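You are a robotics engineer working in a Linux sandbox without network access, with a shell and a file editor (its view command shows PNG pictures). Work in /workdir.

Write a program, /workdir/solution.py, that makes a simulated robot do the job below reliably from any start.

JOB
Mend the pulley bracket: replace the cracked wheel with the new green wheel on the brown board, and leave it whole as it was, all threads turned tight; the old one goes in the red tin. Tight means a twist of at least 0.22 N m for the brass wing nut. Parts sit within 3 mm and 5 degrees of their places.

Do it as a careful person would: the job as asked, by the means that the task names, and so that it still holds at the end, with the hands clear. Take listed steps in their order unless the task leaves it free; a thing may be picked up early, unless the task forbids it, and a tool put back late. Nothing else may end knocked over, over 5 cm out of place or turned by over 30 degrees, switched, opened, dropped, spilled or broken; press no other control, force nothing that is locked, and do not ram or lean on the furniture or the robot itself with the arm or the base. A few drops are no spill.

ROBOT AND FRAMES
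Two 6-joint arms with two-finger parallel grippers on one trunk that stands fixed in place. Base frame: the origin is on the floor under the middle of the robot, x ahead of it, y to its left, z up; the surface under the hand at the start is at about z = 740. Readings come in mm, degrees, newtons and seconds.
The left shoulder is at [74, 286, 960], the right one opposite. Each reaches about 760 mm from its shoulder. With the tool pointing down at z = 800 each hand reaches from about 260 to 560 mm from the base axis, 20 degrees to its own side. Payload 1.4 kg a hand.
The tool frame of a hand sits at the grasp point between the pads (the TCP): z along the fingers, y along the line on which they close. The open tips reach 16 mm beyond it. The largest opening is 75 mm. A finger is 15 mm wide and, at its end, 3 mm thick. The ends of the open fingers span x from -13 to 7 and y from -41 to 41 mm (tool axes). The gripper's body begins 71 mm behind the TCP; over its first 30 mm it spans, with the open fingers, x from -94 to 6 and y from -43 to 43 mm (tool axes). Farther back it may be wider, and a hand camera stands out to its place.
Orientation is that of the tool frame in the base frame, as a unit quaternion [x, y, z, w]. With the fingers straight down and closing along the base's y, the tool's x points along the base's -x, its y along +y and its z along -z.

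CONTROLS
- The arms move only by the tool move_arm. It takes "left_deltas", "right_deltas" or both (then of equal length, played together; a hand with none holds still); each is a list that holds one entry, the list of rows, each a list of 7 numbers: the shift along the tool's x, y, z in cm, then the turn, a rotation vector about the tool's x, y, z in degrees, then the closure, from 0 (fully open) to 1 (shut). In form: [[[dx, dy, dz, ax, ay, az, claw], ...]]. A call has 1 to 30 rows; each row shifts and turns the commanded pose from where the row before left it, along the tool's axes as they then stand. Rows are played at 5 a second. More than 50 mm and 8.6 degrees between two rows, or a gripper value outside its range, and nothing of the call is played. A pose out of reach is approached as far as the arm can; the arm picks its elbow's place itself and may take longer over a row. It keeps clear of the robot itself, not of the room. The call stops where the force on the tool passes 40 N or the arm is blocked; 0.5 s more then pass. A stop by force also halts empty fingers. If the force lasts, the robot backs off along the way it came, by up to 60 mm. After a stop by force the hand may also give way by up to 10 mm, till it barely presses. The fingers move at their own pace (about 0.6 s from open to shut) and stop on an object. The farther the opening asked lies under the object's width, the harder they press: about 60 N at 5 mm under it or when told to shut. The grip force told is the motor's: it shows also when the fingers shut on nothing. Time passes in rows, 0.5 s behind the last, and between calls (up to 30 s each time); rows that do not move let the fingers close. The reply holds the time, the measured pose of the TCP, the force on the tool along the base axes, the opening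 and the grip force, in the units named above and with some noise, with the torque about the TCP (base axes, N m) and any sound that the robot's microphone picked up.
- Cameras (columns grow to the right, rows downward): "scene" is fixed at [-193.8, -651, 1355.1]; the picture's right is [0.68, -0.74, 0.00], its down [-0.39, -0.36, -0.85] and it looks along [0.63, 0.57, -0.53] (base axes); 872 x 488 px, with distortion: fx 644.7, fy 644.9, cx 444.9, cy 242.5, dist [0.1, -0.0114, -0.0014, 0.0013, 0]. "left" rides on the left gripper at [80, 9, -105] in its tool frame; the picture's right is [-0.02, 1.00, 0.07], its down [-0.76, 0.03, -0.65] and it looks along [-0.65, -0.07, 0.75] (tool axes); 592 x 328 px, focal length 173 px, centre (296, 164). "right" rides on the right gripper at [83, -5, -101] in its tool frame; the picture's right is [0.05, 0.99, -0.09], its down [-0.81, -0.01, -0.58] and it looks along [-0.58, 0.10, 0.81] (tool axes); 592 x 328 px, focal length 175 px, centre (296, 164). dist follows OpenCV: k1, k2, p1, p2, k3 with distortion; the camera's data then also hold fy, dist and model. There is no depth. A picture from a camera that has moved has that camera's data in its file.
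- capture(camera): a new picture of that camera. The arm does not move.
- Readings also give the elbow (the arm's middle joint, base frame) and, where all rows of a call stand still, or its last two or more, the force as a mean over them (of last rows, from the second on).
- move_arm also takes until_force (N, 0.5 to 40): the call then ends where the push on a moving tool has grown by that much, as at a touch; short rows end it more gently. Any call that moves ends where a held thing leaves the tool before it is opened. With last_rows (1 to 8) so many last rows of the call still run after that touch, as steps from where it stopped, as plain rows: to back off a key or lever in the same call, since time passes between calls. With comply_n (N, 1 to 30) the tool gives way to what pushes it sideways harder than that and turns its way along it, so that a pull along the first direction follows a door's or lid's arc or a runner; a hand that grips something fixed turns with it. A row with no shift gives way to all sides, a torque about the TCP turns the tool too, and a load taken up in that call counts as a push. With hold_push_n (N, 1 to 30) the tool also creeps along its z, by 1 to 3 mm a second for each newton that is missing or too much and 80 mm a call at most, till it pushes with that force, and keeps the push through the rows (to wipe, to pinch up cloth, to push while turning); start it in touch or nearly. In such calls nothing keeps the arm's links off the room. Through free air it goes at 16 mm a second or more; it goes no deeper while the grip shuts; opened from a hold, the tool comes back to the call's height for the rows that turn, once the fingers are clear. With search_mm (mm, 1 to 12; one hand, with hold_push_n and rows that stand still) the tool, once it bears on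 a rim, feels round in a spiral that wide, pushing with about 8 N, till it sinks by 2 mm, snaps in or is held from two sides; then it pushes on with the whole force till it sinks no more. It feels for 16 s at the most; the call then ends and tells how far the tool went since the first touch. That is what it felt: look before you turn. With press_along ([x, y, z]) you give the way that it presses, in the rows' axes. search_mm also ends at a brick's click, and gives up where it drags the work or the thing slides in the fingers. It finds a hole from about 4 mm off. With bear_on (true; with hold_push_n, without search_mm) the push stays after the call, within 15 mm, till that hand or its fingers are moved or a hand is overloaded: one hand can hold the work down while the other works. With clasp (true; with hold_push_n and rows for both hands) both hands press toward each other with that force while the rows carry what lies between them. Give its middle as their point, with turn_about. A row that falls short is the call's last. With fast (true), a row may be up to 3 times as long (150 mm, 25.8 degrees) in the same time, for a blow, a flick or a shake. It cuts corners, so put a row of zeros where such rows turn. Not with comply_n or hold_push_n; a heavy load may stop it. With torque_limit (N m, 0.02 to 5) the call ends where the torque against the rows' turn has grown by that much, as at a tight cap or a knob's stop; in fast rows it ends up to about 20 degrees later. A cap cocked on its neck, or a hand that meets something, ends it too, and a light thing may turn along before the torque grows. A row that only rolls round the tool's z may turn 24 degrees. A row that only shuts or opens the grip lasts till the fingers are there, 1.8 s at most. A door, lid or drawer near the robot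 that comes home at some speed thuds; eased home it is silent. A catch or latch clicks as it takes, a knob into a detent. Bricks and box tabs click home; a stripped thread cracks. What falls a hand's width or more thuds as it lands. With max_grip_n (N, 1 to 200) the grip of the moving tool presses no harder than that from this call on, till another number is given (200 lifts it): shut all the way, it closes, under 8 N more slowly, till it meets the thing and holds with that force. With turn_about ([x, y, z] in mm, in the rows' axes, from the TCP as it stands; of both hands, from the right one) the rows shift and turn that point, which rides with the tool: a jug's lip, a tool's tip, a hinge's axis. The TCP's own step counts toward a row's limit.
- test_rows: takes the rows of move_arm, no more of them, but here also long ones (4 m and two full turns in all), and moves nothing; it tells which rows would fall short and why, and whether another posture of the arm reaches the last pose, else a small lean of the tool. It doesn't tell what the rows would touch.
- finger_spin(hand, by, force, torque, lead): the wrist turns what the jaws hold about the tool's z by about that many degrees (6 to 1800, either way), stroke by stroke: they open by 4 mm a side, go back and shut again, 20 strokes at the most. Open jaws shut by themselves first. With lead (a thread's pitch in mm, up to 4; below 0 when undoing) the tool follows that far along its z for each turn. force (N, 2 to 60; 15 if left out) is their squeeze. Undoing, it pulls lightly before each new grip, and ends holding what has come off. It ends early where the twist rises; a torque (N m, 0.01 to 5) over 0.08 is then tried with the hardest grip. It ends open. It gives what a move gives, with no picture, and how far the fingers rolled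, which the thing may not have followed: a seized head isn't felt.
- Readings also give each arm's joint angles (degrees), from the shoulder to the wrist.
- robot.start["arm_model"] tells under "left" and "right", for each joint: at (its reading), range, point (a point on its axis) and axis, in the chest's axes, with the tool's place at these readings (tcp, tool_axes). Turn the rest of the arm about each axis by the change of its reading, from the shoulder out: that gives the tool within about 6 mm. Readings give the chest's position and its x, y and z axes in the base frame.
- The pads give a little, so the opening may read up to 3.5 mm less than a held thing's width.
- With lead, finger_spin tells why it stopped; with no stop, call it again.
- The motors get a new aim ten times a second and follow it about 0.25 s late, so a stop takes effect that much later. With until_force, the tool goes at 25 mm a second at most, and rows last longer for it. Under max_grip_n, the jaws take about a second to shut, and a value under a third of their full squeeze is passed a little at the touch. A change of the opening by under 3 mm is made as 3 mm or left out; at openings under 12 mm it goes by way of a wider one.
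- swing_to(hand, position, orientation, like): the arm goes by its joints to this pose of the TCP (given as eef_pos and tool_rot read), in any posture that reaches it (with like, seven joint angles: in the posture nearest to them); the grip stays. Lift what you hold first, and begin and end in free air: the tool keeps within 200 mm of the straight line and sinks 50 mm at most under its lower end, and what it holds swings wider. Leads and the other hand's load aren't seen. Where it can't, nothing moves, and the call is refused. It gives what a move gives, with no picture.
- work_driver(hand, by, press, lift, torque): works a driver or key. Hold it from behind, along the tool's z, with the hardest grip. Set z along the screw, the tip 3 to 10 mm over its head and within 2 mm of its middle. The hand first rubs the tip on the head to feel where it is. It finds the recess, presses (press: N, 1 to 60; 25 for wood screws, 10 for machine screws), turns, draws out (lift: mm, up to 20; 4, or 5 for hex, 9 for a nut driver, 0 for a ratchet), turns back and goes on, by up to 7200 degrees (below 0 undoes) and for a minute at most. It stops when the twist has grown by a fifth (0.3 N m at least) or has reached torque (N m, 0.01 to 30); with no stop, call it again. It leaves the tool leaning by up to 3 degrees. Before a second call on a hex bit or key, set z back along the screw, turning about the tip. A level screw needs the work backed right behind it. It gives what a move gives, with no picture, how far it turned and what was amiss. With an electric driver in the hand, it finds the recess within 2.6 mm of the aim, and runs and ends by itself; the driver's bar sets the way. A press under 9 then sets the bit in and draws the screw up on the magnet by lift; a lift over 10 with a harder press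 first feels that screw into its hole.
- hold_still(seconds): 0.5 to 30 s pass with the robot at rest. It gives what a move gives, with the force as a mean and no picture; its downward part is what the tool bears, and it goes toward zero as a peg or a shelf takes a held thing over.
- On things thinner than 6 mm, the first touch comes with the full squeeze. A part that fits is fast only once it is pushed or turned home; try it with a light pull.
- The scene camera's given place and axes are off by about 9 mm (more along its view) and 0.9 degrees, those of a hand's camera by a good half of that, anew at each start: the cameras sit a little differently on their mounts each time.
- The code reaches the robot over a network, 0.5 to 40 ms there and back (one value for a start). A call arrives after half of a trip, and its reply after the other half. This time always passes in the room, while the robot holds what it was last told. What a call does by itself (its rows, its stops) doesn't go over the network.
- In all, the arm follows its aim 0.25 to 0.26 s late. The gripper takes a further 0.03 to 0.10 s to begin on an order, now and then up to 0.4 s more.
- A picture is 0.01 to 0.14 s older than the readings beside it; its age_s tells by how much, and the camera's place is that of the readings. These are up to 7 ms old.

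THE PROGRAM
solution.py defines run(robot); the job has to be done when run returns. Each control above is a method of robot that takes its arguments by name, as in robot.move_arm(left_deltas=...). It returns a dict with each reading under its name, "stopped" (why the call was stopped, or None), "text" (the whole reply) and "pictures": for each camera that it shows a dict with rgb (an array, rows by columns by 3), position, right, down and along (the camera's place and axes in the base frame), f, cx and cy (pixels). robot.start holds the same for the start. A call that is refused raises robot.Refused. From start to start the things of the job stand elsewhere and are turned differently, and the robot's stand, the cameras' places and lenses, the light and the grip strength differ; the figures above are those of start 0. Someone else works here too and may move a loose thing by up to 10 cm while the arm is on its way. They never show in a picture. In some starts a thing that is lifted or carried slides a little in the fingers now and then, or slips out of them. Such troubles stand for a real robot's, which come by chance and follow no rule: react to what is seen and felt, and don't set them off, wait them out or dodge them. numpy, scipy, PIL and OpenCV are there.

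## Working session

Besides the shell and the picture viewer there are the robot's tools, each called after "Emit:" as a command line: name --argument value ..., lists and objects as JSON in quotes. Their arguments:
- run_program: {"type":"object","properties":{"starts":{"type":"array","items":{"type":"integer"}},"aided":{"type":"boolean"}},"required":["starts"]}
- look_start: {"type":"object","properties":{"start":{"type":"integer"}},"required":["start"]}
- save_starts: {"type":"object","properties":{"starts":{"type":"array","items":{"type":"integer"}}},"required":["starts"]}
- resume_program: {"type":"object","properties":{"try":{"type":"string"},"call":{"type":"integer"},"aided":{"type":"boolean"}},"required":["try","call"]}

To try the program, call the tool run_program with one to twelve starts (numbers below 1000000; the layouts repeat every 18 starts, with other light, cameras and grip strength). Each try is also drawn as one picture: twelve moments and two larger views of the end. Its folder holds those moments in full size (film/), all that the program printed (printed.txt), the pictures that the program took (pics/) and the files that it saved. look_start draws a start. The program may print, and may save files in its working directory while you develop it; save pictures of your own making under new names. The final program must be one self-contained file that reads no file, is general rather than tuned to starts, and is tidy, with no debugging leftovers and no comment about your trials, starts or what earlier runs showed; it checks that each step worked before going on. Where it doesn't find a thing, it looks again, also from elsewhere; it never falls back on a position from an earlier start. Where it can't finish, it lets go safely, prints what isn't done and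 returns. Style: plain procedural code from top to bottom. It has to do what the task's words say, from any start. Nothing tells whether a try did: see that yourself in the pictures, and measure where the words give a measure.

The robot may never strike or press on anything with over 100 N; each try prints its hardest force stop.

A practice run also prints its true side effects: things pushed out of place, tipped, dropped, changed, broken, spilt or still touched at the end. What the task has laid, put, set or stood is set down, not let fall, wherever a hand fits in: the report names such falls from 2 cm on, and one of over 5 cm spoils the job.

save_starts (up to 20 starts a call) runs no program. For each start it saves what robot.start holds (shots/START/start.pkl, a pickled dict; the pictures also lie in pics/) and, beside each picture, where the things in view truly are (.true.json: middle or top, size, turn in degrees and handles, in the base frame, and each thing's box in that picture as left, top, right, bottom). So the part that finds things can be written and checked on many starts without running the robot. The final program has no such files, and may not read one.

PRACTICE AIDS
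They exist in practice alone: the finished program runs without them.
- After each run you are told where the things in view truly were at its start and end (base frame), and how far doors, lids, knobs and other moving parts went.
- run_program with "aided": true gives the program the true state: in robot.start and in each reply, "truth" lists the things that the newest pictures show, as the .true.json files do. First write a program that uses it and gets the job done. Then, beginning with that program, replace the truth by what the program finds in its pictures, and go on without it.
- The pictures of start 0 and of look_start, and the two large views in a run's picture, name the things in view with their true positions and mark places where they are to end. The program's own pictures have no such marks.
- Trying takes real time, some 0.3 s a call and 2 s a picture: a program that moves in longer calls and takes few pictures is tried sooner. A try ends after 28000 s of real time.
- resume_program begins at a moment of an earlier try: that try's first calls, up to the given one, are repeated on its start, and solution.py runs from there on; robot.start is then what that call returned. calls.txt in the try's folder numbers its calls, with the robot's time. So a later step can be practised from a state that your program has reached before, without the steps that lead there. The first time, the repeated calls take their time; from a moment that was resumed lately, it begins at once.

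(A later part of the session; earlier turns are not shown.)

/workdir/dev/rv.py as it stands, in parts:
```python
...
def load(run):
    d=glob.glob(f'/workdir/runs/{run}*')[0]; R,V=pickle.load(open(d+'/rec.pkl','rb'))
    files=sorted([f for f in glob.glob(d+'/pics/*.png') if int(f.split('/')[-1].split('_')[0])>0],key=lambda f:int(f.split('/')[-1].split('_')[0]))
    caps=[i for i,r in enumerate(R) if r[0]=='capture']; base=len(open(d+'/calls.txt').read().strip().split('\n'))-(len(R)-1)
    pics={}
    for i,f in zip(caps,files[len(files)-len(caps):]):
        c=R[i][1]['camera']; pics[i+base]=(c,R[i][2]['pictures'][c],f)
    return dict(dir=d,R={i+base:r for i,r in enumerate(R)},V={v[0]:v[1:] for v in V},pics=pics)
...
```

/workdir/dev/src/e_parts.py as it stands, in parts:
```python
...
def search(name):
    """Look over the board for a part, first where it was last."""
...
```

```bash
cd /workdir; for s in 1 6 8 14 3 10; do tail -1 runs/016_start$s/log.txt; done; dev/lg 016_start6 200 | grep '>>'; dev/lg 016_start3 140 | sed -n '/lift the keeper/,$p' | grep -v '\] look\|CHECK\|\] see\| push [lr] ' | head -100
```

```text
[169 279s] real 681.53 cpu 10.50
[31 44s] real 74.25 cpu 15.17
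[539 716s] real 1788.50 cpu 27.43
[1069 1173s] real 3459.68 cpu 41.18
[538 703s] real 1671.58 cpu 23.78
[785 906s] real 2487.04 cpu 29.56
[31 44s] >> left hand out of reach, approached as far as the arm can: row 9 (row 9: the arm would meet the other arm; short by 4.0 mm and 0.0 degrees)
[168 269s] ===== lift the keeper bar off
[180 278s] grip bar 21.60 0.97 [0.3 0 23.5] y0 t0 err [0.3 0 0.5] 0 T0 [-0.2 -131.1 -7.7]
[181 278s] grip bar 21.60 0.97 [0.5 0 23.5] y0 t0 err [0.5 0 0.5] 0 T0 [-0.2 131.7 -8.5]
[187 285s] load bar 0.99 151 0.98 [-0.1 0.1 -0.1 0.1 0.3 -0.1] [-66.4 1.7 14.2] y0 t0 err [0.7 0.9 1.2] 0 T0
[188 285s] load bar 0.99 130 0.99 [-0.2 -0.1 -0.3 -0.1 0.2 0] [-66.3 1.2 13.9] y0 t0 err [0.8 0.4 0.9] 0 T0
[197 293s] ===== put the cracked wheel in the tin
[205 302s] grip cracked wheel 50.70 0.94 [0.1 -32.7 6] y0 t0 err [0 0.3 0] 0 T0 [-0.5 0.3 -12.1]
[209 309s] load cracked wheel 0.94 117 0.93 [0.4 0.3 -0.3 0.3 -0.4 -0.1] [-43.8 334.7 16.8] y68 t0 err [1.1 0 0.8] 0 T0
[217 317s] ===== fit the new wheel
[227 325s] grip new wheel 50.70 0.92 [-113 -297 0] y0 t0 err [-0.5 0.8 0] 0 T0 [0.1 0 -11.6]
[229 330s] load new wheel 0.96 109 0.93 [0.4 0.2 -0.3 0.3 -0.4 0.1] [-2.4 -34.5 42.3] y29 t1 err [0.5 0.7 0.3] 0 T1
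[234 334s] load new wheel 1.00 114 0.99 [0.4 0.2 -0.3 0.4 -0.4 0.1] [-1.3 -32.3 31.7] y30 t0 err [0.6 0.8 -0.3] 0 T0
[245 342s] thread new wheel 0 0 [5.7] [0.1 -32.6 5.7] y30 t0 err [0 0.4 -1.3] 0 T0
[247 346s] ===== put the keeper bar back
[256 353s] grip bar 21.60 0.93 [-66.2 -0.4 0.2] y0 t0 err [0.8 0.8 0.2] -1 T0 [0.6 -130.7 -8.2]
[257 353s] grip bar 21.60 0.99 [-66.2 -0.1 0.1] y0 t0 err [0.8 1.1 0.1] -1 T0 [-0.5 130.8 -9.5]
[259 356s] load bar 0.98 152 0.99 [-0.1 0.4 0.7 -0.1 0.5 -0.1] [-0.9 0.2 75.4] y0 t0 err [1.1 0.3 -0.6] 0 T0
[260 356s] load bar 0.99 147 0.99 [-0.4 -0.3 0.8 0.2 0.3 0.2] [-0.5 0.5 74.7] y0 t0 err [1.6 0.6 -0.3] 0 T0
[265 360s] load bar 0.97 151 0.98 [-0.1 0.4 0.5 0 0.4 -0.1] [0.2 -0.4 67.2] y0 t0 err [1.2 0.6 0.2] 0 T1
[266 360s] load bar 0.95 141 0.96 [-0.5 0.1 0.3 0.2 0.1 0.3] [0.6 0 67] y0 t0 err [1.6 1 0] 0 T1
[284 373s] thread bar 0 0 [21.9 22] [-0.2 0 22] y0 t0 err [0.8 1 -1] 0 T1
[287 377s] ===== tighten the right nut
[294 383s] grip right nut 14.80 0.72 [-118.6 -134.7 0] y123 t0 err [-0.9 1.2 0] 1 T1 [-0.1 0 -8.7]
[296 387s] load right nut 0.85 26 0.89 [-0.1 0 0.1 0.2 -0.2 -0.2] [-0.6 -150.9 76] y112 t0 err [0.5 0.1 0] 0 T1
[301 390s] load right nut 0.87 27 0.83 [-0.3 -0.1 0 -0.1 0.2 -0.1] [-0.7 -156.1 64.8] y111 t0 err [0.2 1 -0.2] 0 T1
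[315 400s] thread right nut 0 0 [37.4] [-0.4 -154.5 37.4] y112 t0 err [-0.4 0.5 -1.6] 1 T0
[317 403s] fork 0
[324 409s] nut 0.89 [0 -155 38.3] y110 t0 err [0 0.1 -0.7] -1 T0 39.00 111.50
[333 448s] nut 0.92 [0 -154.9 34.5] y104 t0 err [0 1.2 0.5] 1 T0 34.62 -69.99
[340 475s] nut 0.97 [0 -155 31.3] y140 t0 err [0 1.1 0.3] 1 T0 31.62 146.50
[344 479s] gripped 29.69 7.19 [([0, -156.1, 41, 138.8, 0]), ([-120.4, 134.2, 10, -113.2, 0])] at [-0.4 -155.1 40.9] dq [0.5 0 0.2] F [1 -0.3
[345 484s] >> stopped in row 9 (right hand): the torque grew by the amount asked; the commanded pose is now the measured one
[345 484s] seated -25.01 [([0, -156.1, 41, 107.8, 0]), ([-120.4, 134.2, 10, -113.2, 0])] at [-0.3 -155.2 41.1] dq [0 0 0] F [2.6 2 3.1] -0.0
[346 484s] tighten -26.81 [np.float64(107.8), np.float64(-113.2)] at [-0.5 -154.7 41.1] dq [0.6 0.3 1.2] F [-0.8 -0.1 0.5] 0.10 op 13.80
[347 485s] tighten -28.81 [np.float64(105.8), np.float64(-113.2)] at [-0.5 -154.9 41.1] dq [0.8 0.4 1.6] F [-0.5 -0.5 -0.1] 0.17 op 13.80
[348 486s] tighten -30.81 [np.float64(103.8), np.float64(-113.2)] at [-0.5 -154.9 41] dq [0.4 0.2 1.6] F [-4 -1.1 -0.1] 0.27 op 13.80
[349 487s] tighten -32.81 [np.float64(102.8), np.float64(-113.2)] at [-0.4 -155.2 41.1] dq [0.6 0.3 2] F [-3.7 -0.8 -0.5] 0.30 op 13.80
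[350 487s] tighten -34.81 [np.float64(100.8), np.float64(-113.2)] at [0 -155.9 41.3] dq [0.9 0.2 2.2] F [-0.7 0.4 0.9] 0.28 op 13.80
[351 488s] tighten -36.81 [np.float64(98.8), np.float64(-113.2)] at [-0.1 -155.7 41.2] dq [0.7 0 2.2] F [-2.7 -1 0.6] 0.31 op 13.80
[352 489s] tighten -38.81 [np.float64(97.8), np.float64(-113.2)] at [-0.5 -155.6 41.3] dq [0.8 0 2.5] F [-4.1 -1.4 -1.9] 0.37 op 13.80
[353 490s] tighten -40.81 [np.float64(95.8), np.float64(-113.2)] at [-0.5 -155.9 41.1] dq [0.8 0 2.9] F [-0.6 -0.9 0.3] 0.37 op 13.80
[354 490s] tighten -42.81 [np.float64(94.8), np.float64(-113.2)] at [-0.6 -156 40.8] dq [0.7 0 3] F [-6.4 -2.6 0] 0.39 op 13.80
[355 491s] tighten -44.81 [np.float64(92.8), np.float64(-113.2)] at [-0.7 -155.8 41.1] dq [0.2 -0.2 3.1] F [-3.1 -0.5 0.3] 0.46 op 13.80
[359 494s] tighten -46.81 [np.float64(91.8), np.float64(-113.2)] at [-0.3 -156.2 41.5] dq [0.6 -0.1 3.4] F [2.7 3.3 1.9] 0.54 op 13.80
[365 499s] ===== tighten the left nut
[373 506s] grip left nut 14.80 0.81 [-120.1 133.9 0] y-113 t0 err [0.3 -0.3 0] 0 T0 [0.5 -0.3 -9.3]
[375 510s] load left nut 0.88 37 0.86 [0.3 -0.1 -0.1 -0.3 -0.4 -0.1] [0.8 153.5 74.7] y-105 t0 err [2.6 0.6 -1.3] 1 T0
[379 512s] load left nut 0.80 34 0.84 [-0.3 0 1.1 -0.6 -1.5 -0.1] [-0.4 155.7 66.1] y-104 t0 err [2.6 0.8 -1.9] 1 T0
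[391 521s] thread left nut 0 0 [38.6] [0.4 155.1 38.6] y-104 t0 err [1.3 0.2 -2.4] 1 T0
[393 523s] fork 0
[400 530s] nut 0.84 [0 155 38.5] y76 t0 err [1 1 -0.5] 0 T0 39.00 -104.45
[409 568s] nut 0.64 [-0.1 154.9 32.7] y73 t0 err [0.9 0.9 -1.3] 2 T0 34.62 75.98
[415 591s] nut 0.81 [0 155.1 32] y120 t0 err [1 1.1 0] 1 T0 31.62 126.90
[420 596s] gripped 43.85 21.35 [([-1, -155.1, 41, 90.8, 0]), ([-1, 154, 42, 118.8, 0])] at [-0.3 154.1 41] dq [-0.2 0 0.3] F [-0.4 0.5 0.8] 
[421 601s] seated -46.09 [([-1, -155.1, 41, 90.8, 0]), ([-1, 154, 42, 51.8, 0])] at [0.5 155.5 40.9] dq [-0.3 0.1 0.4] F [4.5 -0.5 0.5] 0.04
[422 601s] tighten -46.65 [np.float64(90.8), np.float64(51.8)] at [0.3 155.4 40.7] dq [-0.4 0.3 0.5] F [1.1 0 1.5] 0.02 op 13.80
[423 602s] tighten -48.65 [np.float64(90.8), np.float64(49.8)] at [-0.1 154.8 40.7] dq [-0.2 0.3 0.7] F [-2.2 1 0.6] 0.07 op 13.80
[427 605s] nut 0.77 [0.1 155 31.3] y39 t0 err [1.1 1 -0.7] -11 T0 31.50 50.14
[430 609s] gripped -36.19 -13.69 [([-1, -155.1, 41, 90.8, 0]), ([-1, 154, 42, 50.8, 0])] at [-0.3 155.2 41.3] dq [0 0 0.1] F [3 0.1 2.7] 0.0
[431 611s] seated -48.83 [([-1, -155.1, 41, 90.8, 0]), ([-1, 154, 42, 13.8, 0])] at [0.2 155.5 41.5] dq [0 0.4 0.8] F [4.5 -0.4 2.6] 0.12 op
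[432 612s] tighten -49.69 [np.float64(90.8), np.float64(13.8)] at [0 155.4 41.4] dq [0 0.4 0.9] F [3.1 -0.6 1.6] 0.07 op 14.30
[436 615s] nut 0.85 [0 155 31.1] y21 t0 err [1 1 -0.9] 7 T0 31.50 4.33
[442 621s] gripped -55.14 34.86 [([-1, -155.1, 41, 90.8, 0]), ([-1, 154, 42, 13.8, 0])] at [-1 156.4 41.4] dq [-0.8 -0.1 0.2] F [-0.7 -4.1 5
[443 624s] >> stopped in row 12 (left hand): the torque grew by the amount asked; the commanded pose is now the measured one
[443 624s] seated -3.30 [([-1, -155.1, 41, 90.8, 0]), ([-1, 155, 41, -24.2, 0])] at [-1.1 156 42.2] dq [0 0 0] F [1.6 -0.3 -0.9] -0.16 op 38
[444 624s] tighten -5.14 [np.float64(90.8), np.float64(-25.2)] at [-1.1 155.5 41.8] dq [-0.3 0.3 1.5] F [-0.4 -0.3 3.3] 0.13 op 38.70
[445 625s] tighten -7.14 [np.float64(90.8), np.float64(-25.2)] at [-1.2 155.5 41.7] dq [-0.2 0.6 2.9] F [-1.9 -2 3.3] 0.41 op 38.70
[446 626s] tighten -9.14 [np.float64(90.8), np.float64(-26.2)] at [-1.4 154.8 41.5] dq [0.1 1 3.7] F [-2.9 0 2.7] 0.46 op 38.70
[452 631s] ===== push the right cap on
[460 639s] grip right cap 14.00 1.00 [-119 -194.8 0] y24 t0 err [0.8 -0.8 0.5] 0 T0 [0.7 0.5 -10.6]
[462 642s] load right cap 1.00 14 1.00 [0.4 0.2 -0.2 0.4 -0.8 0] [0.1 -150.3 74.9] y23 t0 err [3.1 0.9 -2.6] 0 T0
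[467 646s] load right cap 0.96 13 0.96 [0 0.1 0 0.2 -0.4 0] [1.1 -155.4 66.2] y22 t0 err [3.1 0.7 -2.3] 0 T1
[474 651s] thread right cap 0 0 [59.7] [-1.3 -154.6 59.7] y22 t0 err [2.7 0.6 -4.8] 0 T0
[481 656s] >> heard: snap
[484 658s] cap [1.9 -153.9 48.7] y22 t1 err [2.7 0.1 -6.8] 0 T3 at [1 -154.4 59.3] dq [-0.9 0 0.1] F [-0.2 0 20.6] -0.02 op 14.00
[488 662s] ===== push the left cap on
[495 668s] grip left cap 14.00 1.00 [-120.1 197.4 0] y-14 t0 err [1.3 0.2 0.5] 0 T1 [0.5 -0.6 -10.5]
[497 672s] load left cap 1.00 15 1.00 [1.3 -0.2 -1.1 0.5 0.7 0] [1.7 157.3 75.1] y-16 t1 err [3.7 -1.8 -2.4] 0 T1
[502 676s] load left cap 1.00 15 1.00 [1.2 -0.2 -1.1 0.3 0.1 0] [-0.6 153.9 66.6] y-16 t0 err [3.4 -2.1 -2.9] 0 T1
[509 681s] thread left cap 0 0 [60.2] [0.1 154.7 60.2] y-16 t0 err [3.2 -1.3 -4.3] 0 T1
[512 683s] load left cap 1.00 15 1.00 [0.5 0 -0.2 0 -0.5 0] [-0.9 154.2 73.6] y-16 t1 err [3.2 -1.8 -2.9] 0 T2
[517 686s] load left cap 0.91 14 0.96 [0.4 0.1 -0.2 0 -0.6 0.1] [0.2 153.9 67] y-16 t1 err [3.1 -2 -2.5] 0 T0
[524 692s] thread left cap 0 0 [59.7] [0 155.2 59.7] y-16 t0 err [2.1 -2.9 -4.8] 0 T1
[530 696s] >> heard: snap
[534 699s] cap [2.5 154.4 48.3] y-16 t1 err [2.4 -1.7 -7.2] 0 T1 at [1.9 155 58.8] dq [-1.4 0 0.1] F [-1.4 -0.7 19.6] -0.02 op 14.00
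[538 703s] real 1671.58 cpu 23.78
```

```bash
cd /workdir && dev/lg 016_start3 130 | sed -n '/push the right cap/,/push the left/p' | head -32; for s in 8 14 10; do echo == $s; dev/lg 016_start$s 130 | sed -n '/push the right cap/,$p' | grep 'grip\|thread\|>>\|\] cap\|see\|spot' | head -16; done
```

```text
[452 631s] ===== push the right cap on
[454 634s] look right 0.96 704 [0.26 -3.05 0.79 -0.16 0.41 -0.24]
[454 634s] see right cap 1.00 31 [-119.2 -195.3 0] y23 t0 err [-0.4 -0.4 0.5] 0 T0
[457 636s] look right 0.97 788 [-0.54 -1.15 0.89 -0.09 0.16 -0.06]
[457 636s] see right cap 0.77 27 [-118.9 -195.1 0] y23 t0 err [-0.1 -0.2 0.5] 0 T0
[460 639s] look right 0.99 751 [-0.57 -0.09 0.17 -0.04 0.15 0.01]
[460 639s] grip right cap 14.00 1.00 [-119 -194.8 0] y24 t0 err [0.8 -0.8 0.5] 0 T0 [0.7 0.5 -10.6]
[462 642s] look right 0.94 865 [0.02 3.01 -1.99 0.14 -0.3 0.47]
[462 642s] load right cap 1.00 14 1.00 [0.4 0.2 -0.2 0.4 -0.8 0] [0.1 -150.3 74.9] y23 t0 err [3.1 0.9 -2.6] 0 T0
[467 646s] look right 0.95 900 [0.23 -0.48 -0.54 0.02 0.08 -0.1]
[467 646s] load right cap 0.96 13 0.96 [0 0.1 0 0.2 -0.4 0] [1.1 -155.4 66.2] y22 t0 err [3.1 0.7 -2.3] 0 T1
[471 649s] push r 74.1>75.2 F0.3
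[472 649s] push r 71.1>72.4 F1.6
[473 650s] push r 68.1>71.4 F4.7
[474 651s] push r 65.1>70.3 F8.7
[474 651s] thread right cap 0 0 [59.7] [-1.3 -154.6 59.7] y22 t0 err [2.7 0.6 -4.8] 0 T0
[476 652s] push r 63.1>69.9 F3.9
[477 653s] push r 61.1>69.2 F6.5
[478 654s] push r 59.1>68.8 F10.1
[479 655s] push r 57.1>68.5 F12.4
[480 655s] push r 55.1>67.8 F14.5
[481 656s] >> heard: snap
[481 656s] push r 53.1>60.5 F2.7
[482 657s] push r 51.1>60.4 F6.0
[483 658s] push r 49.1>59.9 F10.3
[484 658s] push r 47.1>59.3 F13.8
[484 658s] cap [1.9 -153.9 48.7] y22 t1 err [2.7 0.1 -6.8] 0 T3 at [1 -154.4 59.3] dq [-0.9 0 0.1] F [-0.2 0 20.6] -0.02 op 14.00
[488 662s] look right 0.95 853 [-0.29 0.62 -0.14 0.11 0.04 0.1]
[488 662s] see right cap 0.94 30 [0 -154.9 55.5] y-1 t0 err [0 -0.8 0] 0 T0
[488 662s] CHECKPOINT 488
[488 662s] ===== push the left cap on
== 8
[449 630s] see right cap 1.00 31 [-120.8 -188.5 0] y28 t0 err [1.9 1.2 0.5] 0 T0
[453 633s] see right cap 0.56 19 [-120.1 -186.3 0] y28 t0 err [2.6 3.4 0.5] 0 T0
[456 636s] spot right cap [3.7 10.4 19.8 26.4] 0.00 0 
[458 638s] spot right cap [6 15.2 20.4] 0.00 0 
[460 640s] spot right cap [2.9 9.4 15.8 16.5] 0.00 0 
[462 644s] spot right cap [2.8 24.4 32.3] 0.00 0 
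[464 647s] spot right cap [2.9] 0.00 0 
[466 650s] spot right cap [2.5 23.2 17.6 41.6] 0.78 20 [-120.1 -196.7 0] y-58 t0 err [2.6 -7 0.5] 0 T0
[468 653s] see right cap 0.91 28 [-120.7 -201.3 0] y-58 t0 err [2 -11.6 0.5] 0 T0
[471 656s] see right cap 0.64 22 [-120.5 -200.3 0] y-58 t0 err [2.2 -10.6 0.5] 0 T0
[474 658s] grip right cap 14.00 0.85 [-119.6 -200.5 0] y-58 t0 err [2.1 -9.8 0.5] 0 T1 [0.6 0.8 -11.3]
[484 667s] thread right cap 0 0 [59.7] [-0.3 -155.5 59.7] y-60 t0 err [3.2 -10.5 -5.8] 0 T3
[492 673s] >> heard: snap
[494 675s] cap [1.8 -153.2 48.5] y-61 t1 err [2.2 -10.2 -8] 0 T2 at [1 -154 59.7] dq [-0.6 0 -0.1] F [-2.3 -2.7 15.2] -0.01 op 14.
[498 678s] see right cap 0.96 31 [-0.6 -155.5 55.5] y-2 t0 err [-0.1 -12.4 -1] 0 T2
[500 682s] see left cap 0.22 7 [-121.2 193.7 0] y-12 t0 err [0.9 -6 0.5] 0 T0
== 14
[982 1098s] see right cap 0.94 33 [-120.7 -196.2 0] y30 t0 err [3.2 0.4 -0.5] 0 T0
[986 1101s] see right cap 0.76 31 [-120.8 -196.4 0] y29 t0 err [3.1 0.2 -0.5] 0 T0
[988 1103s] grip right cap 14.10 1.00 [-120.3 -197.5 0] y29 t0 err [2.5 -0.1 -0.5] 0 T0 [0.9 0.9 -12.1]
[1001 1115s] thread right cap 0 0 [60] [-0.7 -154.9 60.1] y25 t0 err [2.9 2.6 -4.4] 0 T1
[1012 1123s] thread right cap 0 0 [55.4] [1.6 -153.5 55.4] y25 t0 err [3.6 1.8 -4.1] 0 T1
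[1019 1129s] >> heard: snap
[1022 1131s] cap [1.6 -154.5 47.6] y25 t1 err [3.5 0.8 -7.9] 0 T0 at [0.5 -155.4 59.7] dq [-1.4 0.1 -0.1] F [-2.4 -0.7 22.6] 0.03 
[1026 1135s] see right cap 0.80 30 [-0.7 -154.6 55.5] y-4 t0 err [1.3 0.8 0] 0 T0
[1028 1138s] see left cap 0.81 26 [-120 195.9 0] y-12 t0 err [1.2 -0.1 -0.5] 0 T0
[1031 1140s] see left cap 0.56 20 [-119.6 195.6 0] y-12 t0 err [1.6 -0.4 -0.5] 0 T0
[1034 1143s] spot left cap [2.2 14.3] 1.00 21 [-119.8 195.9 0] y-69 t0 err [1.4 -0.1 -0.5] 0 T0
[1036 1145s] see left cap 1.00 33 [-119.9 195.8 0] y-70 t0 err [1.3 -0.2 -0.5] 0 T0
[1039 1147s] see left cap 0.61 22 [-119.7 195.6 0] y-70 t0 err [1.5 -0.4 -0.5] 0 T0
[1042 1150s] grip left cap 14.10 0.97 [-119.6 196.3 0] y-70 t0 err [1.4 1.3 -0.5] 0 T0 [0.4 -0.2 -10.4]
[1055 1162s] thread left cap 0 0 [59.5] [0.8 155.4 59.5] y-71 t0 err [3.8 -0.1 -5] 0 T1
[1065 1169s] cap [2 154.5 49.4] y-71 t1 err [2.9 -0.4 -7.1] 0 T1 at [1.5 154.7 59.8] dq [-1.4 -0.1 0] F [-1.1 0.7 20.4] 0.01 op 14
== 10
[716 845s] see right cap 0.96 36 [-119.3 -196.1 0] y11 t0 err [2.8 0.9 -0.5] 0 T0
[719 847s] see right cap 0.64 26 [-118.9 -196.6 0] y10 t0 err [3.2 0.4 -0.5] 0 T0
[722 850s] grip right cap 14.00 1.00 [-118.9 -197.6 0] y10 t0 err [3.2 -0.6 -0.5] 0 T0 [0.5 0.3 -10.4]
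[734 860s] thread right cap 0 0 [57.8] [1.5 -155.5 57.8] y12 t1 err [5 1.4 -4.7] 0 T0
[744 867s] cap [1.9 -154.9 50] y12 t0 err [4.3 1.2 -6.5] 0 T0 at [1.4 -155.3 60.3] dq [-1.9 0.3 0] F [0.5 -0.5 18.9] -0.02 op 14.0
[748 871s] see right cap 0.98 36 [0.6 -154.7 55.5] y-1 t0 err [3 1.5 -2] 0 T0
[750 874s] see left cap 1.00 35 [-120.1 197.3 0] y-29 t0 err [1.5 1.4 -0.5] 0 T0
[753 876s] see left cap 0.41 16 [-120 196.9 0] y-29 t0 err [1.6 1 -0.5] 0 T0
[756 879s] spot left cap [2.3 14.9] 1.00 22 [-120 197.2 0] y-46 t0 err [1.6 1.3 -0.5] 0 T0
[758 881s] see left cap 1.00 35 [-120 197.2 0] y-47 t0 err [1.6 1.3 -0.5] 0 T0
[761 883s] see left cap 0.47 18 [-119.9 196.8 0] y-47 t0 err [1.7 0.9 -0.5] 0 T0
[764 886s] spot left cap [1.9 16.1] 1.00 22 [-120 197.2 0] y80 t0 err [1.6 1.3 -0.5] 0 T0
[766 888s] see left cap 1.00 34 [-120.1 197.2 0] y80 t0 err [1.5 1.3 -0.5] 0 T0
[769 890s] see left cap 0.45 17 [-119.9 196.8 0] y79 t0 err [1.7 0.9 -0.5] 0 T0
[772 893s] spot left cap [2.1 11.4] 1.00 22 [-120 197.2 0] y116 t0 err [1.6 1.3 -0.5] 0 T0
[774 896s] see left cap 0.89 31 [-120 197.3 0] y115 t0 err [1.6 1.4 -0.5] 0 T0
```

```bash
cd /workdir && python3 dev/rv.py 016_start3 3 3 226,100,366,240 460r 462r 467r 495r 497r 502r
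```

```text
(no output)
```

View /workdir/tmp/v.png

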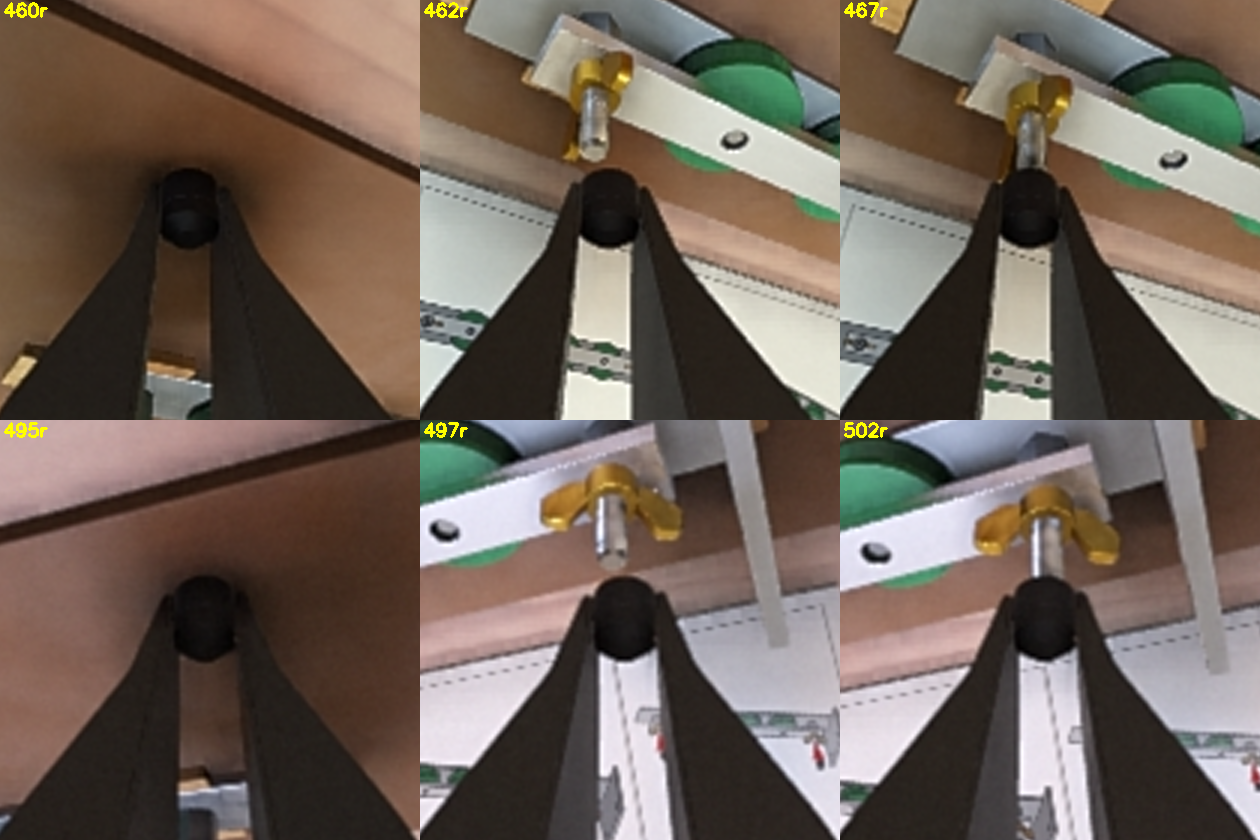

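```bash
cd /workdir && for s in 1 8 14 10; do echo == $s; dev/lg 016_start$s 150 | grep '=====\|thread\|>>\|fork' | grep -v 'heard: pop\|torque grew\|cap' | cut -c1-140; done
```

```text
== 1
[0 0s] ===== find the parts
[95 102s] ===== undo the right nut
[95 102s] fork 0
[150 212s] ===== undo the left nut
[150 212s] fork 0
[192 305s] ===== lift the keeper bar off
[218 328s] ===== put the cracked wheel in the tin
[245 361s] ===== fit the new wheel
[275 388s] thread new wheel 0 0 [5] [-0.4 -32.9 5] y45 t0 err [0.2 0.6 -1] 0 T0
[277 393s] ===== put the keeper bar back
[315 422s] thread bar 0 0 [21.6 23.7] [-0.3 -0.6 22.4] y0 t0 err [-0.3 -0.6 -2.6] 0 T1
[318 426s] ===== tighten the right nut
[347 450s] thread right nut 0 0 [37.6] [-0.6 -155.3 37.6] y116 t0 err [0.6 -1.1 -1.4] -1 T0
[349 453s] fork 0
[578 702s] >> stopped in row 1 (right hand): the held thing left the tool; the commanded pose is now the measured one
[620 735s] >> right hand out of reach, approached as far as the arm can: row 1 (row 1: the arm can't take that pose from this posture; short
[621 736s] ===== tighten the left nut
[648 762s] thread left nut 0 0 [59.9] [-1.5 155.2 59.9] y75 t0 err [2.4 0.8 -5.1] 0 T1
[668 777s] thread left nut 0 0 [37.5] [1 154.2 37.5] y75 t0 err [2.6 1.5 -3.5] 0 T0
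[670 779s] fork 0
[1019 1129s] >> heard: snap
== 8
[0 0s] ===== find the parts
[85 91s] ===== undo the right nut
[85 91s] fork 0
[127 178s] ===== undo the left nut
[127 178s] fork 0
[165 266s] ===== lift the keeper bar off
[194 290s] ===== put the cracked wheel in the tin
[216 316s] ===== fit the new wheel
[245 341s] thread new wheel 0 0 [4.6] [-0.2 -33.1 4.6] y92 t0 err [0.3 -0.1 -1.4] 0 T0
[247 346s] ===== put the keeper bar back
[285 373s] thread bar 0 0 [22.8 21.6] [0.6 1.9 21.7] y0 t1 err [1.5 0.8 -1.3] 0 T0
[288 378s] ===== tighten the right nut
[323 408s] thread right nut 0 0 [37.1] [-1 -154.3 37.1] y116 t0 err [-0.9 1 -1.9] -1 T0
[325 410s] fork 0
[370 505s] ===== tighten the left nut
[396 526s] thread left nut 0 0 [37.8] [-0.2 154.4 37.8] y-103 t0 err [0.8 0.2 -1.2] -1 T0
[398 529s] fork 0
[492 673s] >> heard: snap
== 14
[0 0s] ===== find the parts
[95 102s] ===== undo the right nut
[95 102s] fork 0
[150 212s] ===== undo the left nut
[150 212s] fork 0
[192 305s] ===== lift the keeper bar off
[218 328s] ===== put the cracked wheel in the tin
[245 361s] ===== fit the new wheel
[275 388s] thread new wheel 0 0 [5] [-0.4 -32.9 5] y45 t0 err [0.2 0.6 -1] 0 T0
[277 393s] ===== put the keeper bar back
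[315 422s] thread bar 0 0 [21.6 23.7] [-0.3 -0.6 22.4] y0 t0 err [-0.3 -0.6 -2.6] 0 T1
[318 426s] ===== tighten the right nut
[347 450s] thread right nut 0 0 [37.6] [-0.6 -155.3 37.6] y116 t0 err [0.6 -1.1 -1.4] -1 T0
[349 453s] fork 0
[578 702s] >> stopped in row 1 (right hand): the held thing left the tool; the commanded pose is now the measured one
[620 735s] >> right hand out of reach, approached as far as the arm can: row 1 (row 1: the arm can't take that pose from this posture; short
[621 736s] ===== tighten the left nut
[648 762s] thread left nut 0 0 [59.9] [-1.5 155.2 59.9] y75 t0 err [2.4 0.8 -5.1] 0 T1
[668 777s] thread left nut 0 0 [37.5] [1 154.2 37.5] y75 t0 err [2.6 1.5 -3.5] 0 T0
[670 779s] fork 0
[1019 1129s] >> heard: snap
== 10
[0 0s] ===== find the parts
[89 94s] ===== undo the right nut
[89 94s] fork 0
[128 180s] ===== undo the left nut
[128 180s] fork 0
[168 270s] ===== lift the keeper bar off
[194 293s] ===== put the cracked wheel in the tin
[213 317s] ===== fit the new wheel
[243 344s] thread new wheel 0 0 [3.7] [-0.2 -33.1 3.7] y59 t0 err [-0.1 -0.1 -2.3] 0 T0
[245 348s] ===== put the keeper bar back
[286 378s] thread bar 0 0 [22.6 22] [0.1 1 22.5] y0 t0 err [0.8 -0.2 -1.5] 0 T1
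[289 383s] ===== tighten the right nut
[315 404s] thread right nut 0 0 [36.4] [0.7 -154.5 36.4] y102 t0 err [1.9 0.9 -3.6] 0 T1
[317 407s] fork 0
[627 712s] ===== tighten the left nut
[655 736s] thread left nut 0 0 [37.6] [0.1 156 37.6] y-114 t0 err [2.6 2.7 -1.4] 0 T0
[657 738s] fork 0
 note('=====',title); step(*args); checkpoint()
```

```bash
cd /workdir && sed -i 's|^d=$(ls -d /workdir/runs/$1\* . tail -1);|d=/workdir/runs/$1; [ -d $d ] \|\| d=$(ls -d /workdir/runs/$1* \| tail -1);|; s|s/array//g;|s/array//g; s/np.float64//g;|' dev/lg && sed -i "s|d=glob.glob(f'/workdir/runs/{run}\*')\[0\]|d=sorted(glob.glob(f'/workdir/runs/{run}*'))[0]|" dev/rv.py
f() { dev/lg 016_start$1 200 | sed -n "/tighten the $2/,/CHECK/p" | grep '\] nut\|gripped\|seated' | sed 's/ dq [^F]*F/ F/; s/ t0 err//' | head -$3 | cut -c1-150; }; f 14 right 22; echo; f 10 right 14; echo; f 8 left 12
```

```text
[356 460s] nut 0.93 [-0.1 -155.1 38.4] y117 [1 -0.9 -0.6] 0 T0 39.00 116.28
[365 498s] nut 0.83 [0 -155 33.8] y98 [1.1 -0.8 -1.2] -13 T0 34.62 -62.60
[372 526s] nut 0.93 [-0.1 -154.9 30.3] y145 [1 -0.7 -1.7] 1 T0 31.62 152.40
[375 529s] gripped 28.57 6.07 [([-1.1, -154.2, 42, 144.3, 0]), ([-120.6, 136.3, 10, -109.7, 0])] at [-0.2 -154.5 42.3] F [-0.5 0.3 -0.2] -0.02 op 13.9
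[376 533s] seated -24.48 [([-1.1, -154.2, 42, 114.3, 0]), ([-120.6, 136.3, 10, -109.7, 0])] at [-0.2 -154.2 42.4] F [-0.2 -0.4 -0.5] -0.04 op 13.90
[399 550s] nut 0.90 [0 -154.9 30.3] y95 [1.1 -0.7 -1.7] 0 T0 31.50 92.07
[402 554s] gripped -21.03 1.47 [([-1, -155.2, 42, 95.3, 0]), ([-120.6, 136.3, 10, -109.7, 0])] at [-0.3 -155.1 42.7] F [0.1 -0.2 1.2] -0.04 op 13.90
[403 555s] seated -0.19 [([-1, -155.2, 42, 95.3, 0]), ([-120.6, 136.3, 10, -109.7, 0])] at [0 -155 42.8] F [-1.4 -0.8 0.5] -0.05 op 13.90
[432 578s] nut 0.83 [0 -154.9 30.2] y83 [1 0.3 -1.8] -11 T0 31.50 47.82
[436 582s] gripped -33.75 -11.25 [([-1, -155.2, 42, 93.3, 0]), ([-120.6, 136.3, 10, -109.7, 0])] at [0.1 -154.4 40.9] F [0 0.7 0] 0.04 op 14.30
[437 583s] seated -11.24 [([-1, -155.2, 42, 93.3, 0]), ([-120.6, 136.3, 10, -109.7, 0])] at [0 -154.2 40.9] F [1.3 0.9 0.9] 0.08 op 14.30
[461 602s] nut 0.81 [0 -154.9 29.9] y81 [1 0.3 -2.1] -13 T0 31.50 46.73
[464 606s] gripped -35.50 -13.00 [([-1, -155.2, 42, 93.3, 0]), ([-120.6, 136.3, 10, -109.7, 0])] at [-0.2 -154.7 41.6] F [0.2 0.3 2.1] -0.02 op 14.50
[465 606s] seated -13.21 [([-1, -155.2, 42, 93.3, 0]), ([-120.6, 136.3, 10, -109.7, 0])] at [-0.3 -154 41.8] F [0.8 0.1 0.6] 0.02 op 14.50
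[487 623s] nut 0.89 [0 -154.9 30] y80 [1 0.3 -2] -12 T0 31.50 46.97
[490 627s] gripped -36.06 -13.56 [([-1, -155.2, 42, 92.3, 0]), ([-120.6, 136.3, 10, -109.7, 0])] at [-0.2 -154.7 40.8] F [0.3 0.4 1.3] 0.02 op 14.50
[491 628s] seated -14.46 [([-1, -155.2, 42, 92.3, 0]), ([-120.6, 136.3, 10, -109.7, 0])] at [0.4 -154.8 40.8] F [1.8 0.6 1.1] -0.02 op 14.50
[513 645s] nut 0.81 [0 -154.9 30.1] y81 [1 0.3 -1.9] -11 T0 31.50 46.62
[518 651s] gripped -35.28 -12.78 [([-1, -155.2, 42, 92.3, 0]), ([-120.6, 136.3, 10, -109.7, 0])] at [0.2 -154.1 41.6] F [-1.3 -0.5 0] 0.05 op 14.30
[519 652s] seated -13.15 [([-1, -155.2, 42, 92.3, 0]), ([-120.6, 136.3, 10, -109.7, 0])] at [0.3 -154.2 41.6] F [0.4 -1.3 -0.3] 0.05 op 14.50
[541 668s] nut 0.89 [0 -154.9 30.2] y81 [1 0.3 -1.8] -11 T0 31.50 46.82
[544 672s] gripped -35.13 -12.63 [([-1, -155.2, 42, 92.3, 0]), ([-120.6, 136.3, 10, -109.7, 0])] at [-0.7 -155 42.1] F [0.4 -0.5 0.8] 0.06 op 14.30

[324 413s] nut 0.88 [0 -155 38.9] y102 [1.2 0.5 -0.1] 0 T0 39.00 101.69
[333 451s] nut 0.95 [0 -155.1 33.1] y95 [1.2 0.4 -1.9] 0 T0 34.62 -78.38
[339 475s] nut 0.72 [-0.1 -155.1 31.3] y53 [1 0.4 -0.7] 3 T0 31.67 -121.68
[345 482s] gripped -52.95 37.05 [([-1.2, -155.5, 42, -129.2, 0]), ([-118.4, 135.2, 10, -138.2, 0])] at [-0.9 -155.3 41.5] F [0.4 -0.1 -0.2] 0.03 op 39
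[346 488s] seated -46.36 [([-1.2, -155.5, 42, 147.8, 0]), ([-118.4, 135.2, 10, -138.2, 0])] at [-1.1 -154.5 41.5] F [-2.4 -2.4 0.3] 0.08 op 39.00
[352 492s] nut 0.88 [0 -155 30.7] y147 [1.2 0.5 -1.3] 0 T0 31.50 147.43
[356 496s] gripped 40.66 18.16 [([-1.2, -155.5, 42, 146.8, 0]), ([-118.4, 135.2, 10, -138.2, 0])] at [-0.8 -155.7 41.5] F [-3.7 -1.7 -0.2] -0.05 op 13
[357 502s] seated -31.58 [([-1.2, -155.5, 42, 97.8, 0]), ([-118.4, 135.2, 10, -138.2, 0])] at [-0.8 -154.2 41.5] F [-4.4 -0.6 0] -0.06 op 13.70
[371 512s] nut 0.84 [0 -155 30] y84 [1.2 0.5 -2] 0 T0 31.50 82.54
[374 516s] gripped -21.83 0.67 [([-1.2, -155.5, 42, 84.8, 0]), ([-118.4, 135.2, 10, -138.2, 0])] at [0.1 -154 41.1] F [0.1 -0.8 2.3] -0.14 op 13.70
[375 517s] seated -0.59 [([-1.2, -155.5, 42, 84.8, 0]), ([-118.4, 135.2, 10, -138.2, 0])] at [0.3 -154 41.4] F [-2 -1.2 0.2] -0.05 op 14.00
[407 540s] nut 0.90 [0 -155 30.1] y83 [1.2 0.5 -1.9] 0 T0 31.50 36.85
[410 544s] gripped -23.69 -1.19 [([-1.2, -155.5, 42, 82.8, 0]), ([-118.4, 135.2, 10, -138.2, 0])] at [0.1 -154.8 41.4] F [0 1.1 1] -0.06 op 13.70
[411 545s] seated -2.52 [([-1.2, -155.5, 42, 82.8, 0]), ([-118.4, 135.2, 10, -138.2, 0])] at [0.3 -154.5 41.6] F [-2.7 -2 -1.5] -0.03 op 13.70

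[405 535s] nut 0.89 [0.1 155 38.4] y76 [1.1 0.8 -0.6] -1 T0 39.00 -103.36
[414 574s] nut 0.77 [0 154.9 33] y71 [0.9 0.7 -1] 2 T0 34.62 76.35
[420 598s] nut 0.84 [0 155 31.5] y45 [1 0.8 -0.5] 0 T0 31.62 52.37
[425 602s] gripped -31.53 -9.03 [([-1, -155.1, 41, 97.4, 0]), ([-1, 154.2, 42, 45.4, 0])] at [0.5 154.9 41.9] F [-0.4 0.8 0.3] -0.04 op 13.60
[426 606s] seated -48.84 [([-1, -155.1, 41, 97.4, 0]), ([-1, 154.2, 42, 5.4, 0])] at [0.7 155.7 42.2] F [-0.3 0.4 0] 0.08 op 13.60
[431 610s] nut 0.90 [0 155 31.2] y5 [1 0.8 -0.8] -1 T0 31.50 4.96
[437 616s] gripped -71.11 18.89 [([-1, -155.1, 41, 97.4, 0]), ([-1, 154.2, 42, 6.4, 0])] at [0.8 155.6 40.8] F [-1.5 0.1 -0.1] 0.00 op 38.80
[438 619s] seated -1.75 [([-1, -155.1, 41, 97.4, 0]), ([-1, 155.2, 41, -14.6, 0])] at [0.7 155.1 40.8] F [1.9 0.7 0.5] -0.07 op 38.80
```

```bash
cd /workdir && cat > tmp/tq.py <<'E'
import re,sys,glob
for run in sys.argv[1:]:
    out=[];k=0;n=0
    for l in open(f'/workdir/runs/{run}/log.txt'):
        l=l.replace('np.float64','')
        if 'tighten the' in l: k=int('left' in l); out.append('\n== '+run+l[-12:-1]); n=0
        elif 'gripped' in l:
            n+=1
            if n<5: out.append('\n grip op'+l.split()[-1]+' '+l.split()[0]+': ')
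        elif '  tighten' in l and n<5:
            m=re.search(r'tighten (\S+) \[(.*?)\] .* (\S+) op (\S+)',l); y=re.findall(r'-?\d+\.\d',m[2]); 
            out.append('%d/%d/%d'%(float(m[1]),round(float(y[min(k,len(y)-1)])),round(100*float(m[3]))))
    print(' '.join(out))
E
python3 tmp/tq.py 016_start14 016_start10 016_start8
```

```text
== 016_start14e right nut 
 grip op13.90 [375:  -25/114/24 -27/112/16 -29/111/20 -31/109/22 -33/108/32 -35/106/26 -37/104/30 -39/103/32 -41/101/34 -43/100/43 -45/98/47 -47/97/44 -49/95/48 
 grip op13.90 [402:  0/95/3 -2/95/26 -4/94/35 -6/94/33 -8/94/38 -10/94/36 -12/94/33 -14/94/32 -16/94/29 -18/94/26 -20/93/27 -22/93/22 -24/93/17 -26/93/20 -28/93/14 -30/93/11 -32/93/9 -34/93/3 -36/93/1 -38/93/-3 -40/93/-4 -42/93/0 -44/93/11 -46/93/19 -48/93/44 
 grip op14.30 [436:  -11/93/10 -13/93/21 -15/93/31 -17/93/28 -19/93/24 -21/93/16 -23/93/22 -25/93/18 -27/93/21 -29/93/14 -31/93/11 -33/93/6 -35/93/2 -37/93/4 -39/93/-6 -41/93/-4 -43/93/-4 -45/93/10 -47/93/18 -49/93/27 
 grip op14.50 [464:  -15/93/19 -17/93/30 -19/93/28 -21/93/27 -23/93/20 -25/92/20 -27/92/18 -29/93/11 -31/93/16 -33/93/12 -35/93/7 -37/93/2 -39/93/-2 -41/93/-5 -43/93/-4 -45/93/4 -47/93/21 -49/92/33 
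== 016_start14he left nut 
 grip op13.90 [697:  -27/-111/0 -29/-111/12 -31/-112/18 -33/-114/24 -35/-116/31 -37/-117/28 -39/-119/31 -41/-120/37 -43/-121/45 -45/-123/42 -47/-124/45 -49/-126/49 
 grip op13.90 [720:  0/-127/7 -2/-127/17 -4/-127/33 -6/-127/38 -8/-127/41 -10/-127/45 -12/-128/40 -14/-128/39 -16/-128/34 -18/-128/28 -20/-128/29 -22/-128/23 -24/-128/19 -26/-128/19 -28/-128/12 -30/-128/12 -32/-128/7 -34/-128/-2 -36/-128/0 -38/-128/-3 -40/-128/-3 -42/-128/4 -44/-128/9 -46/-128/24 -48/-128/33 
 grip op13.90 [756:  -4/-128/17 -6/-128/27 -8/-128/27 -10/-129/33 -12/-129/43 -14/-129/39 -16/-129/35 -18/-129/33 -20/-129/28 -22/-129/27 -24/-129/27 -26/-129/19 -28/-129/13 -30/-129/16 -32/-129/10 -34/-129/7 -36/-129/6 -38/-129/0 -40/-129/-4 -42/-129/-4 -44/-129/8 -46/-129/8 -48/-129/27 
 grip op14.10 [790:  13/-110/11 11/-111/22 9/-113/21 7/-115/24 5/-116/28 3/-118/29 1/-119/30 0/-121/35 -2/-121/39 -4/-122/33 -6/-122/33 -8/-122/42 -10/-122/32 -12/-122/29 -14/-122/24 -16/-122/23 -18/-122/17 -20/-122/16 -22/-122/14 -24/-122/14 -26/-122/8 -28/-122/1 -30/-122/1 -32/-122/0 -34/-122/-2 -36/-122/-3 -38/-122/6 -40/-122/17 -42/-123/36 -44/-123/40 -46/-124/49 -48/-126/43

== 016_start10e right nut 
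 grip op39.00 [345:  -46/148/6 -48/146/4 
 grip op13.70 [356:  -31/98/-2 -33/97/12 -35/96/18 -37/94/19 -39/92/26 -41/91/38 -43/89/31 -45/88/33 -47/86/39 -49/85/42 
 grip op13.70 [374:  -1/85/9 -3/85/22 -5/85/43 -7/85/49 -9/84/44 -11/84/44 -13/83/43 -15/83/39 -17/83/37 -19/83/30 -21/83/33 -23/83/32 -25/83/24 -27/83/25 -29/83/14 -31/83/12 -33/83/10 -35/83/10 -37/83/5 -39/83/-2 -41/83/-5 -43/83/-18 -45/83/-3 -47/83/14 -49/83/27 
 grip op13.70 [410:  -3/83/8 -5/83/31 -7/82/38 -9/82/38 -11/82/41 -13/82/43 -15/82/44 -17/81/39 -19/81/39 -21/81/36 -23/81/32 -25/81/26 -27/81/23 -29/81/18 -31/81/22 -33/81/18 -35/81/9 -37/81/13 -39/81/5 -41/81/4 -43/81/-5 -45/81/-3 -47/81/9 -49/81/18 
== 016_start10he left nut 
 grip op13.70 [685:  -24/-118/-1 -26/-118/13 -28/-120/16 -30/-122/21 -32/-123/23 -34/-125/27 -36/-126/29 -38/-128/35 -40/-129/48 -42/-131/42 -44/-133/48 -46/-135/50 -48/-136/70

== 016_start8e right nut 
 grip op14.00 [352:  -21/113/2 -23/112/25 -25/110/30 -27/108/26 -29/107/26 -31/105/35 -33/103/37 -35/102/44 -37/100/37 -39/99/44 -41/97/56 
== 016_start8he left nut 
 grip op13.60 [425:  -49/5/3 
 grip op38.80 [437:  -3/-15/21 -5/-15/30 -7/-16/48
```

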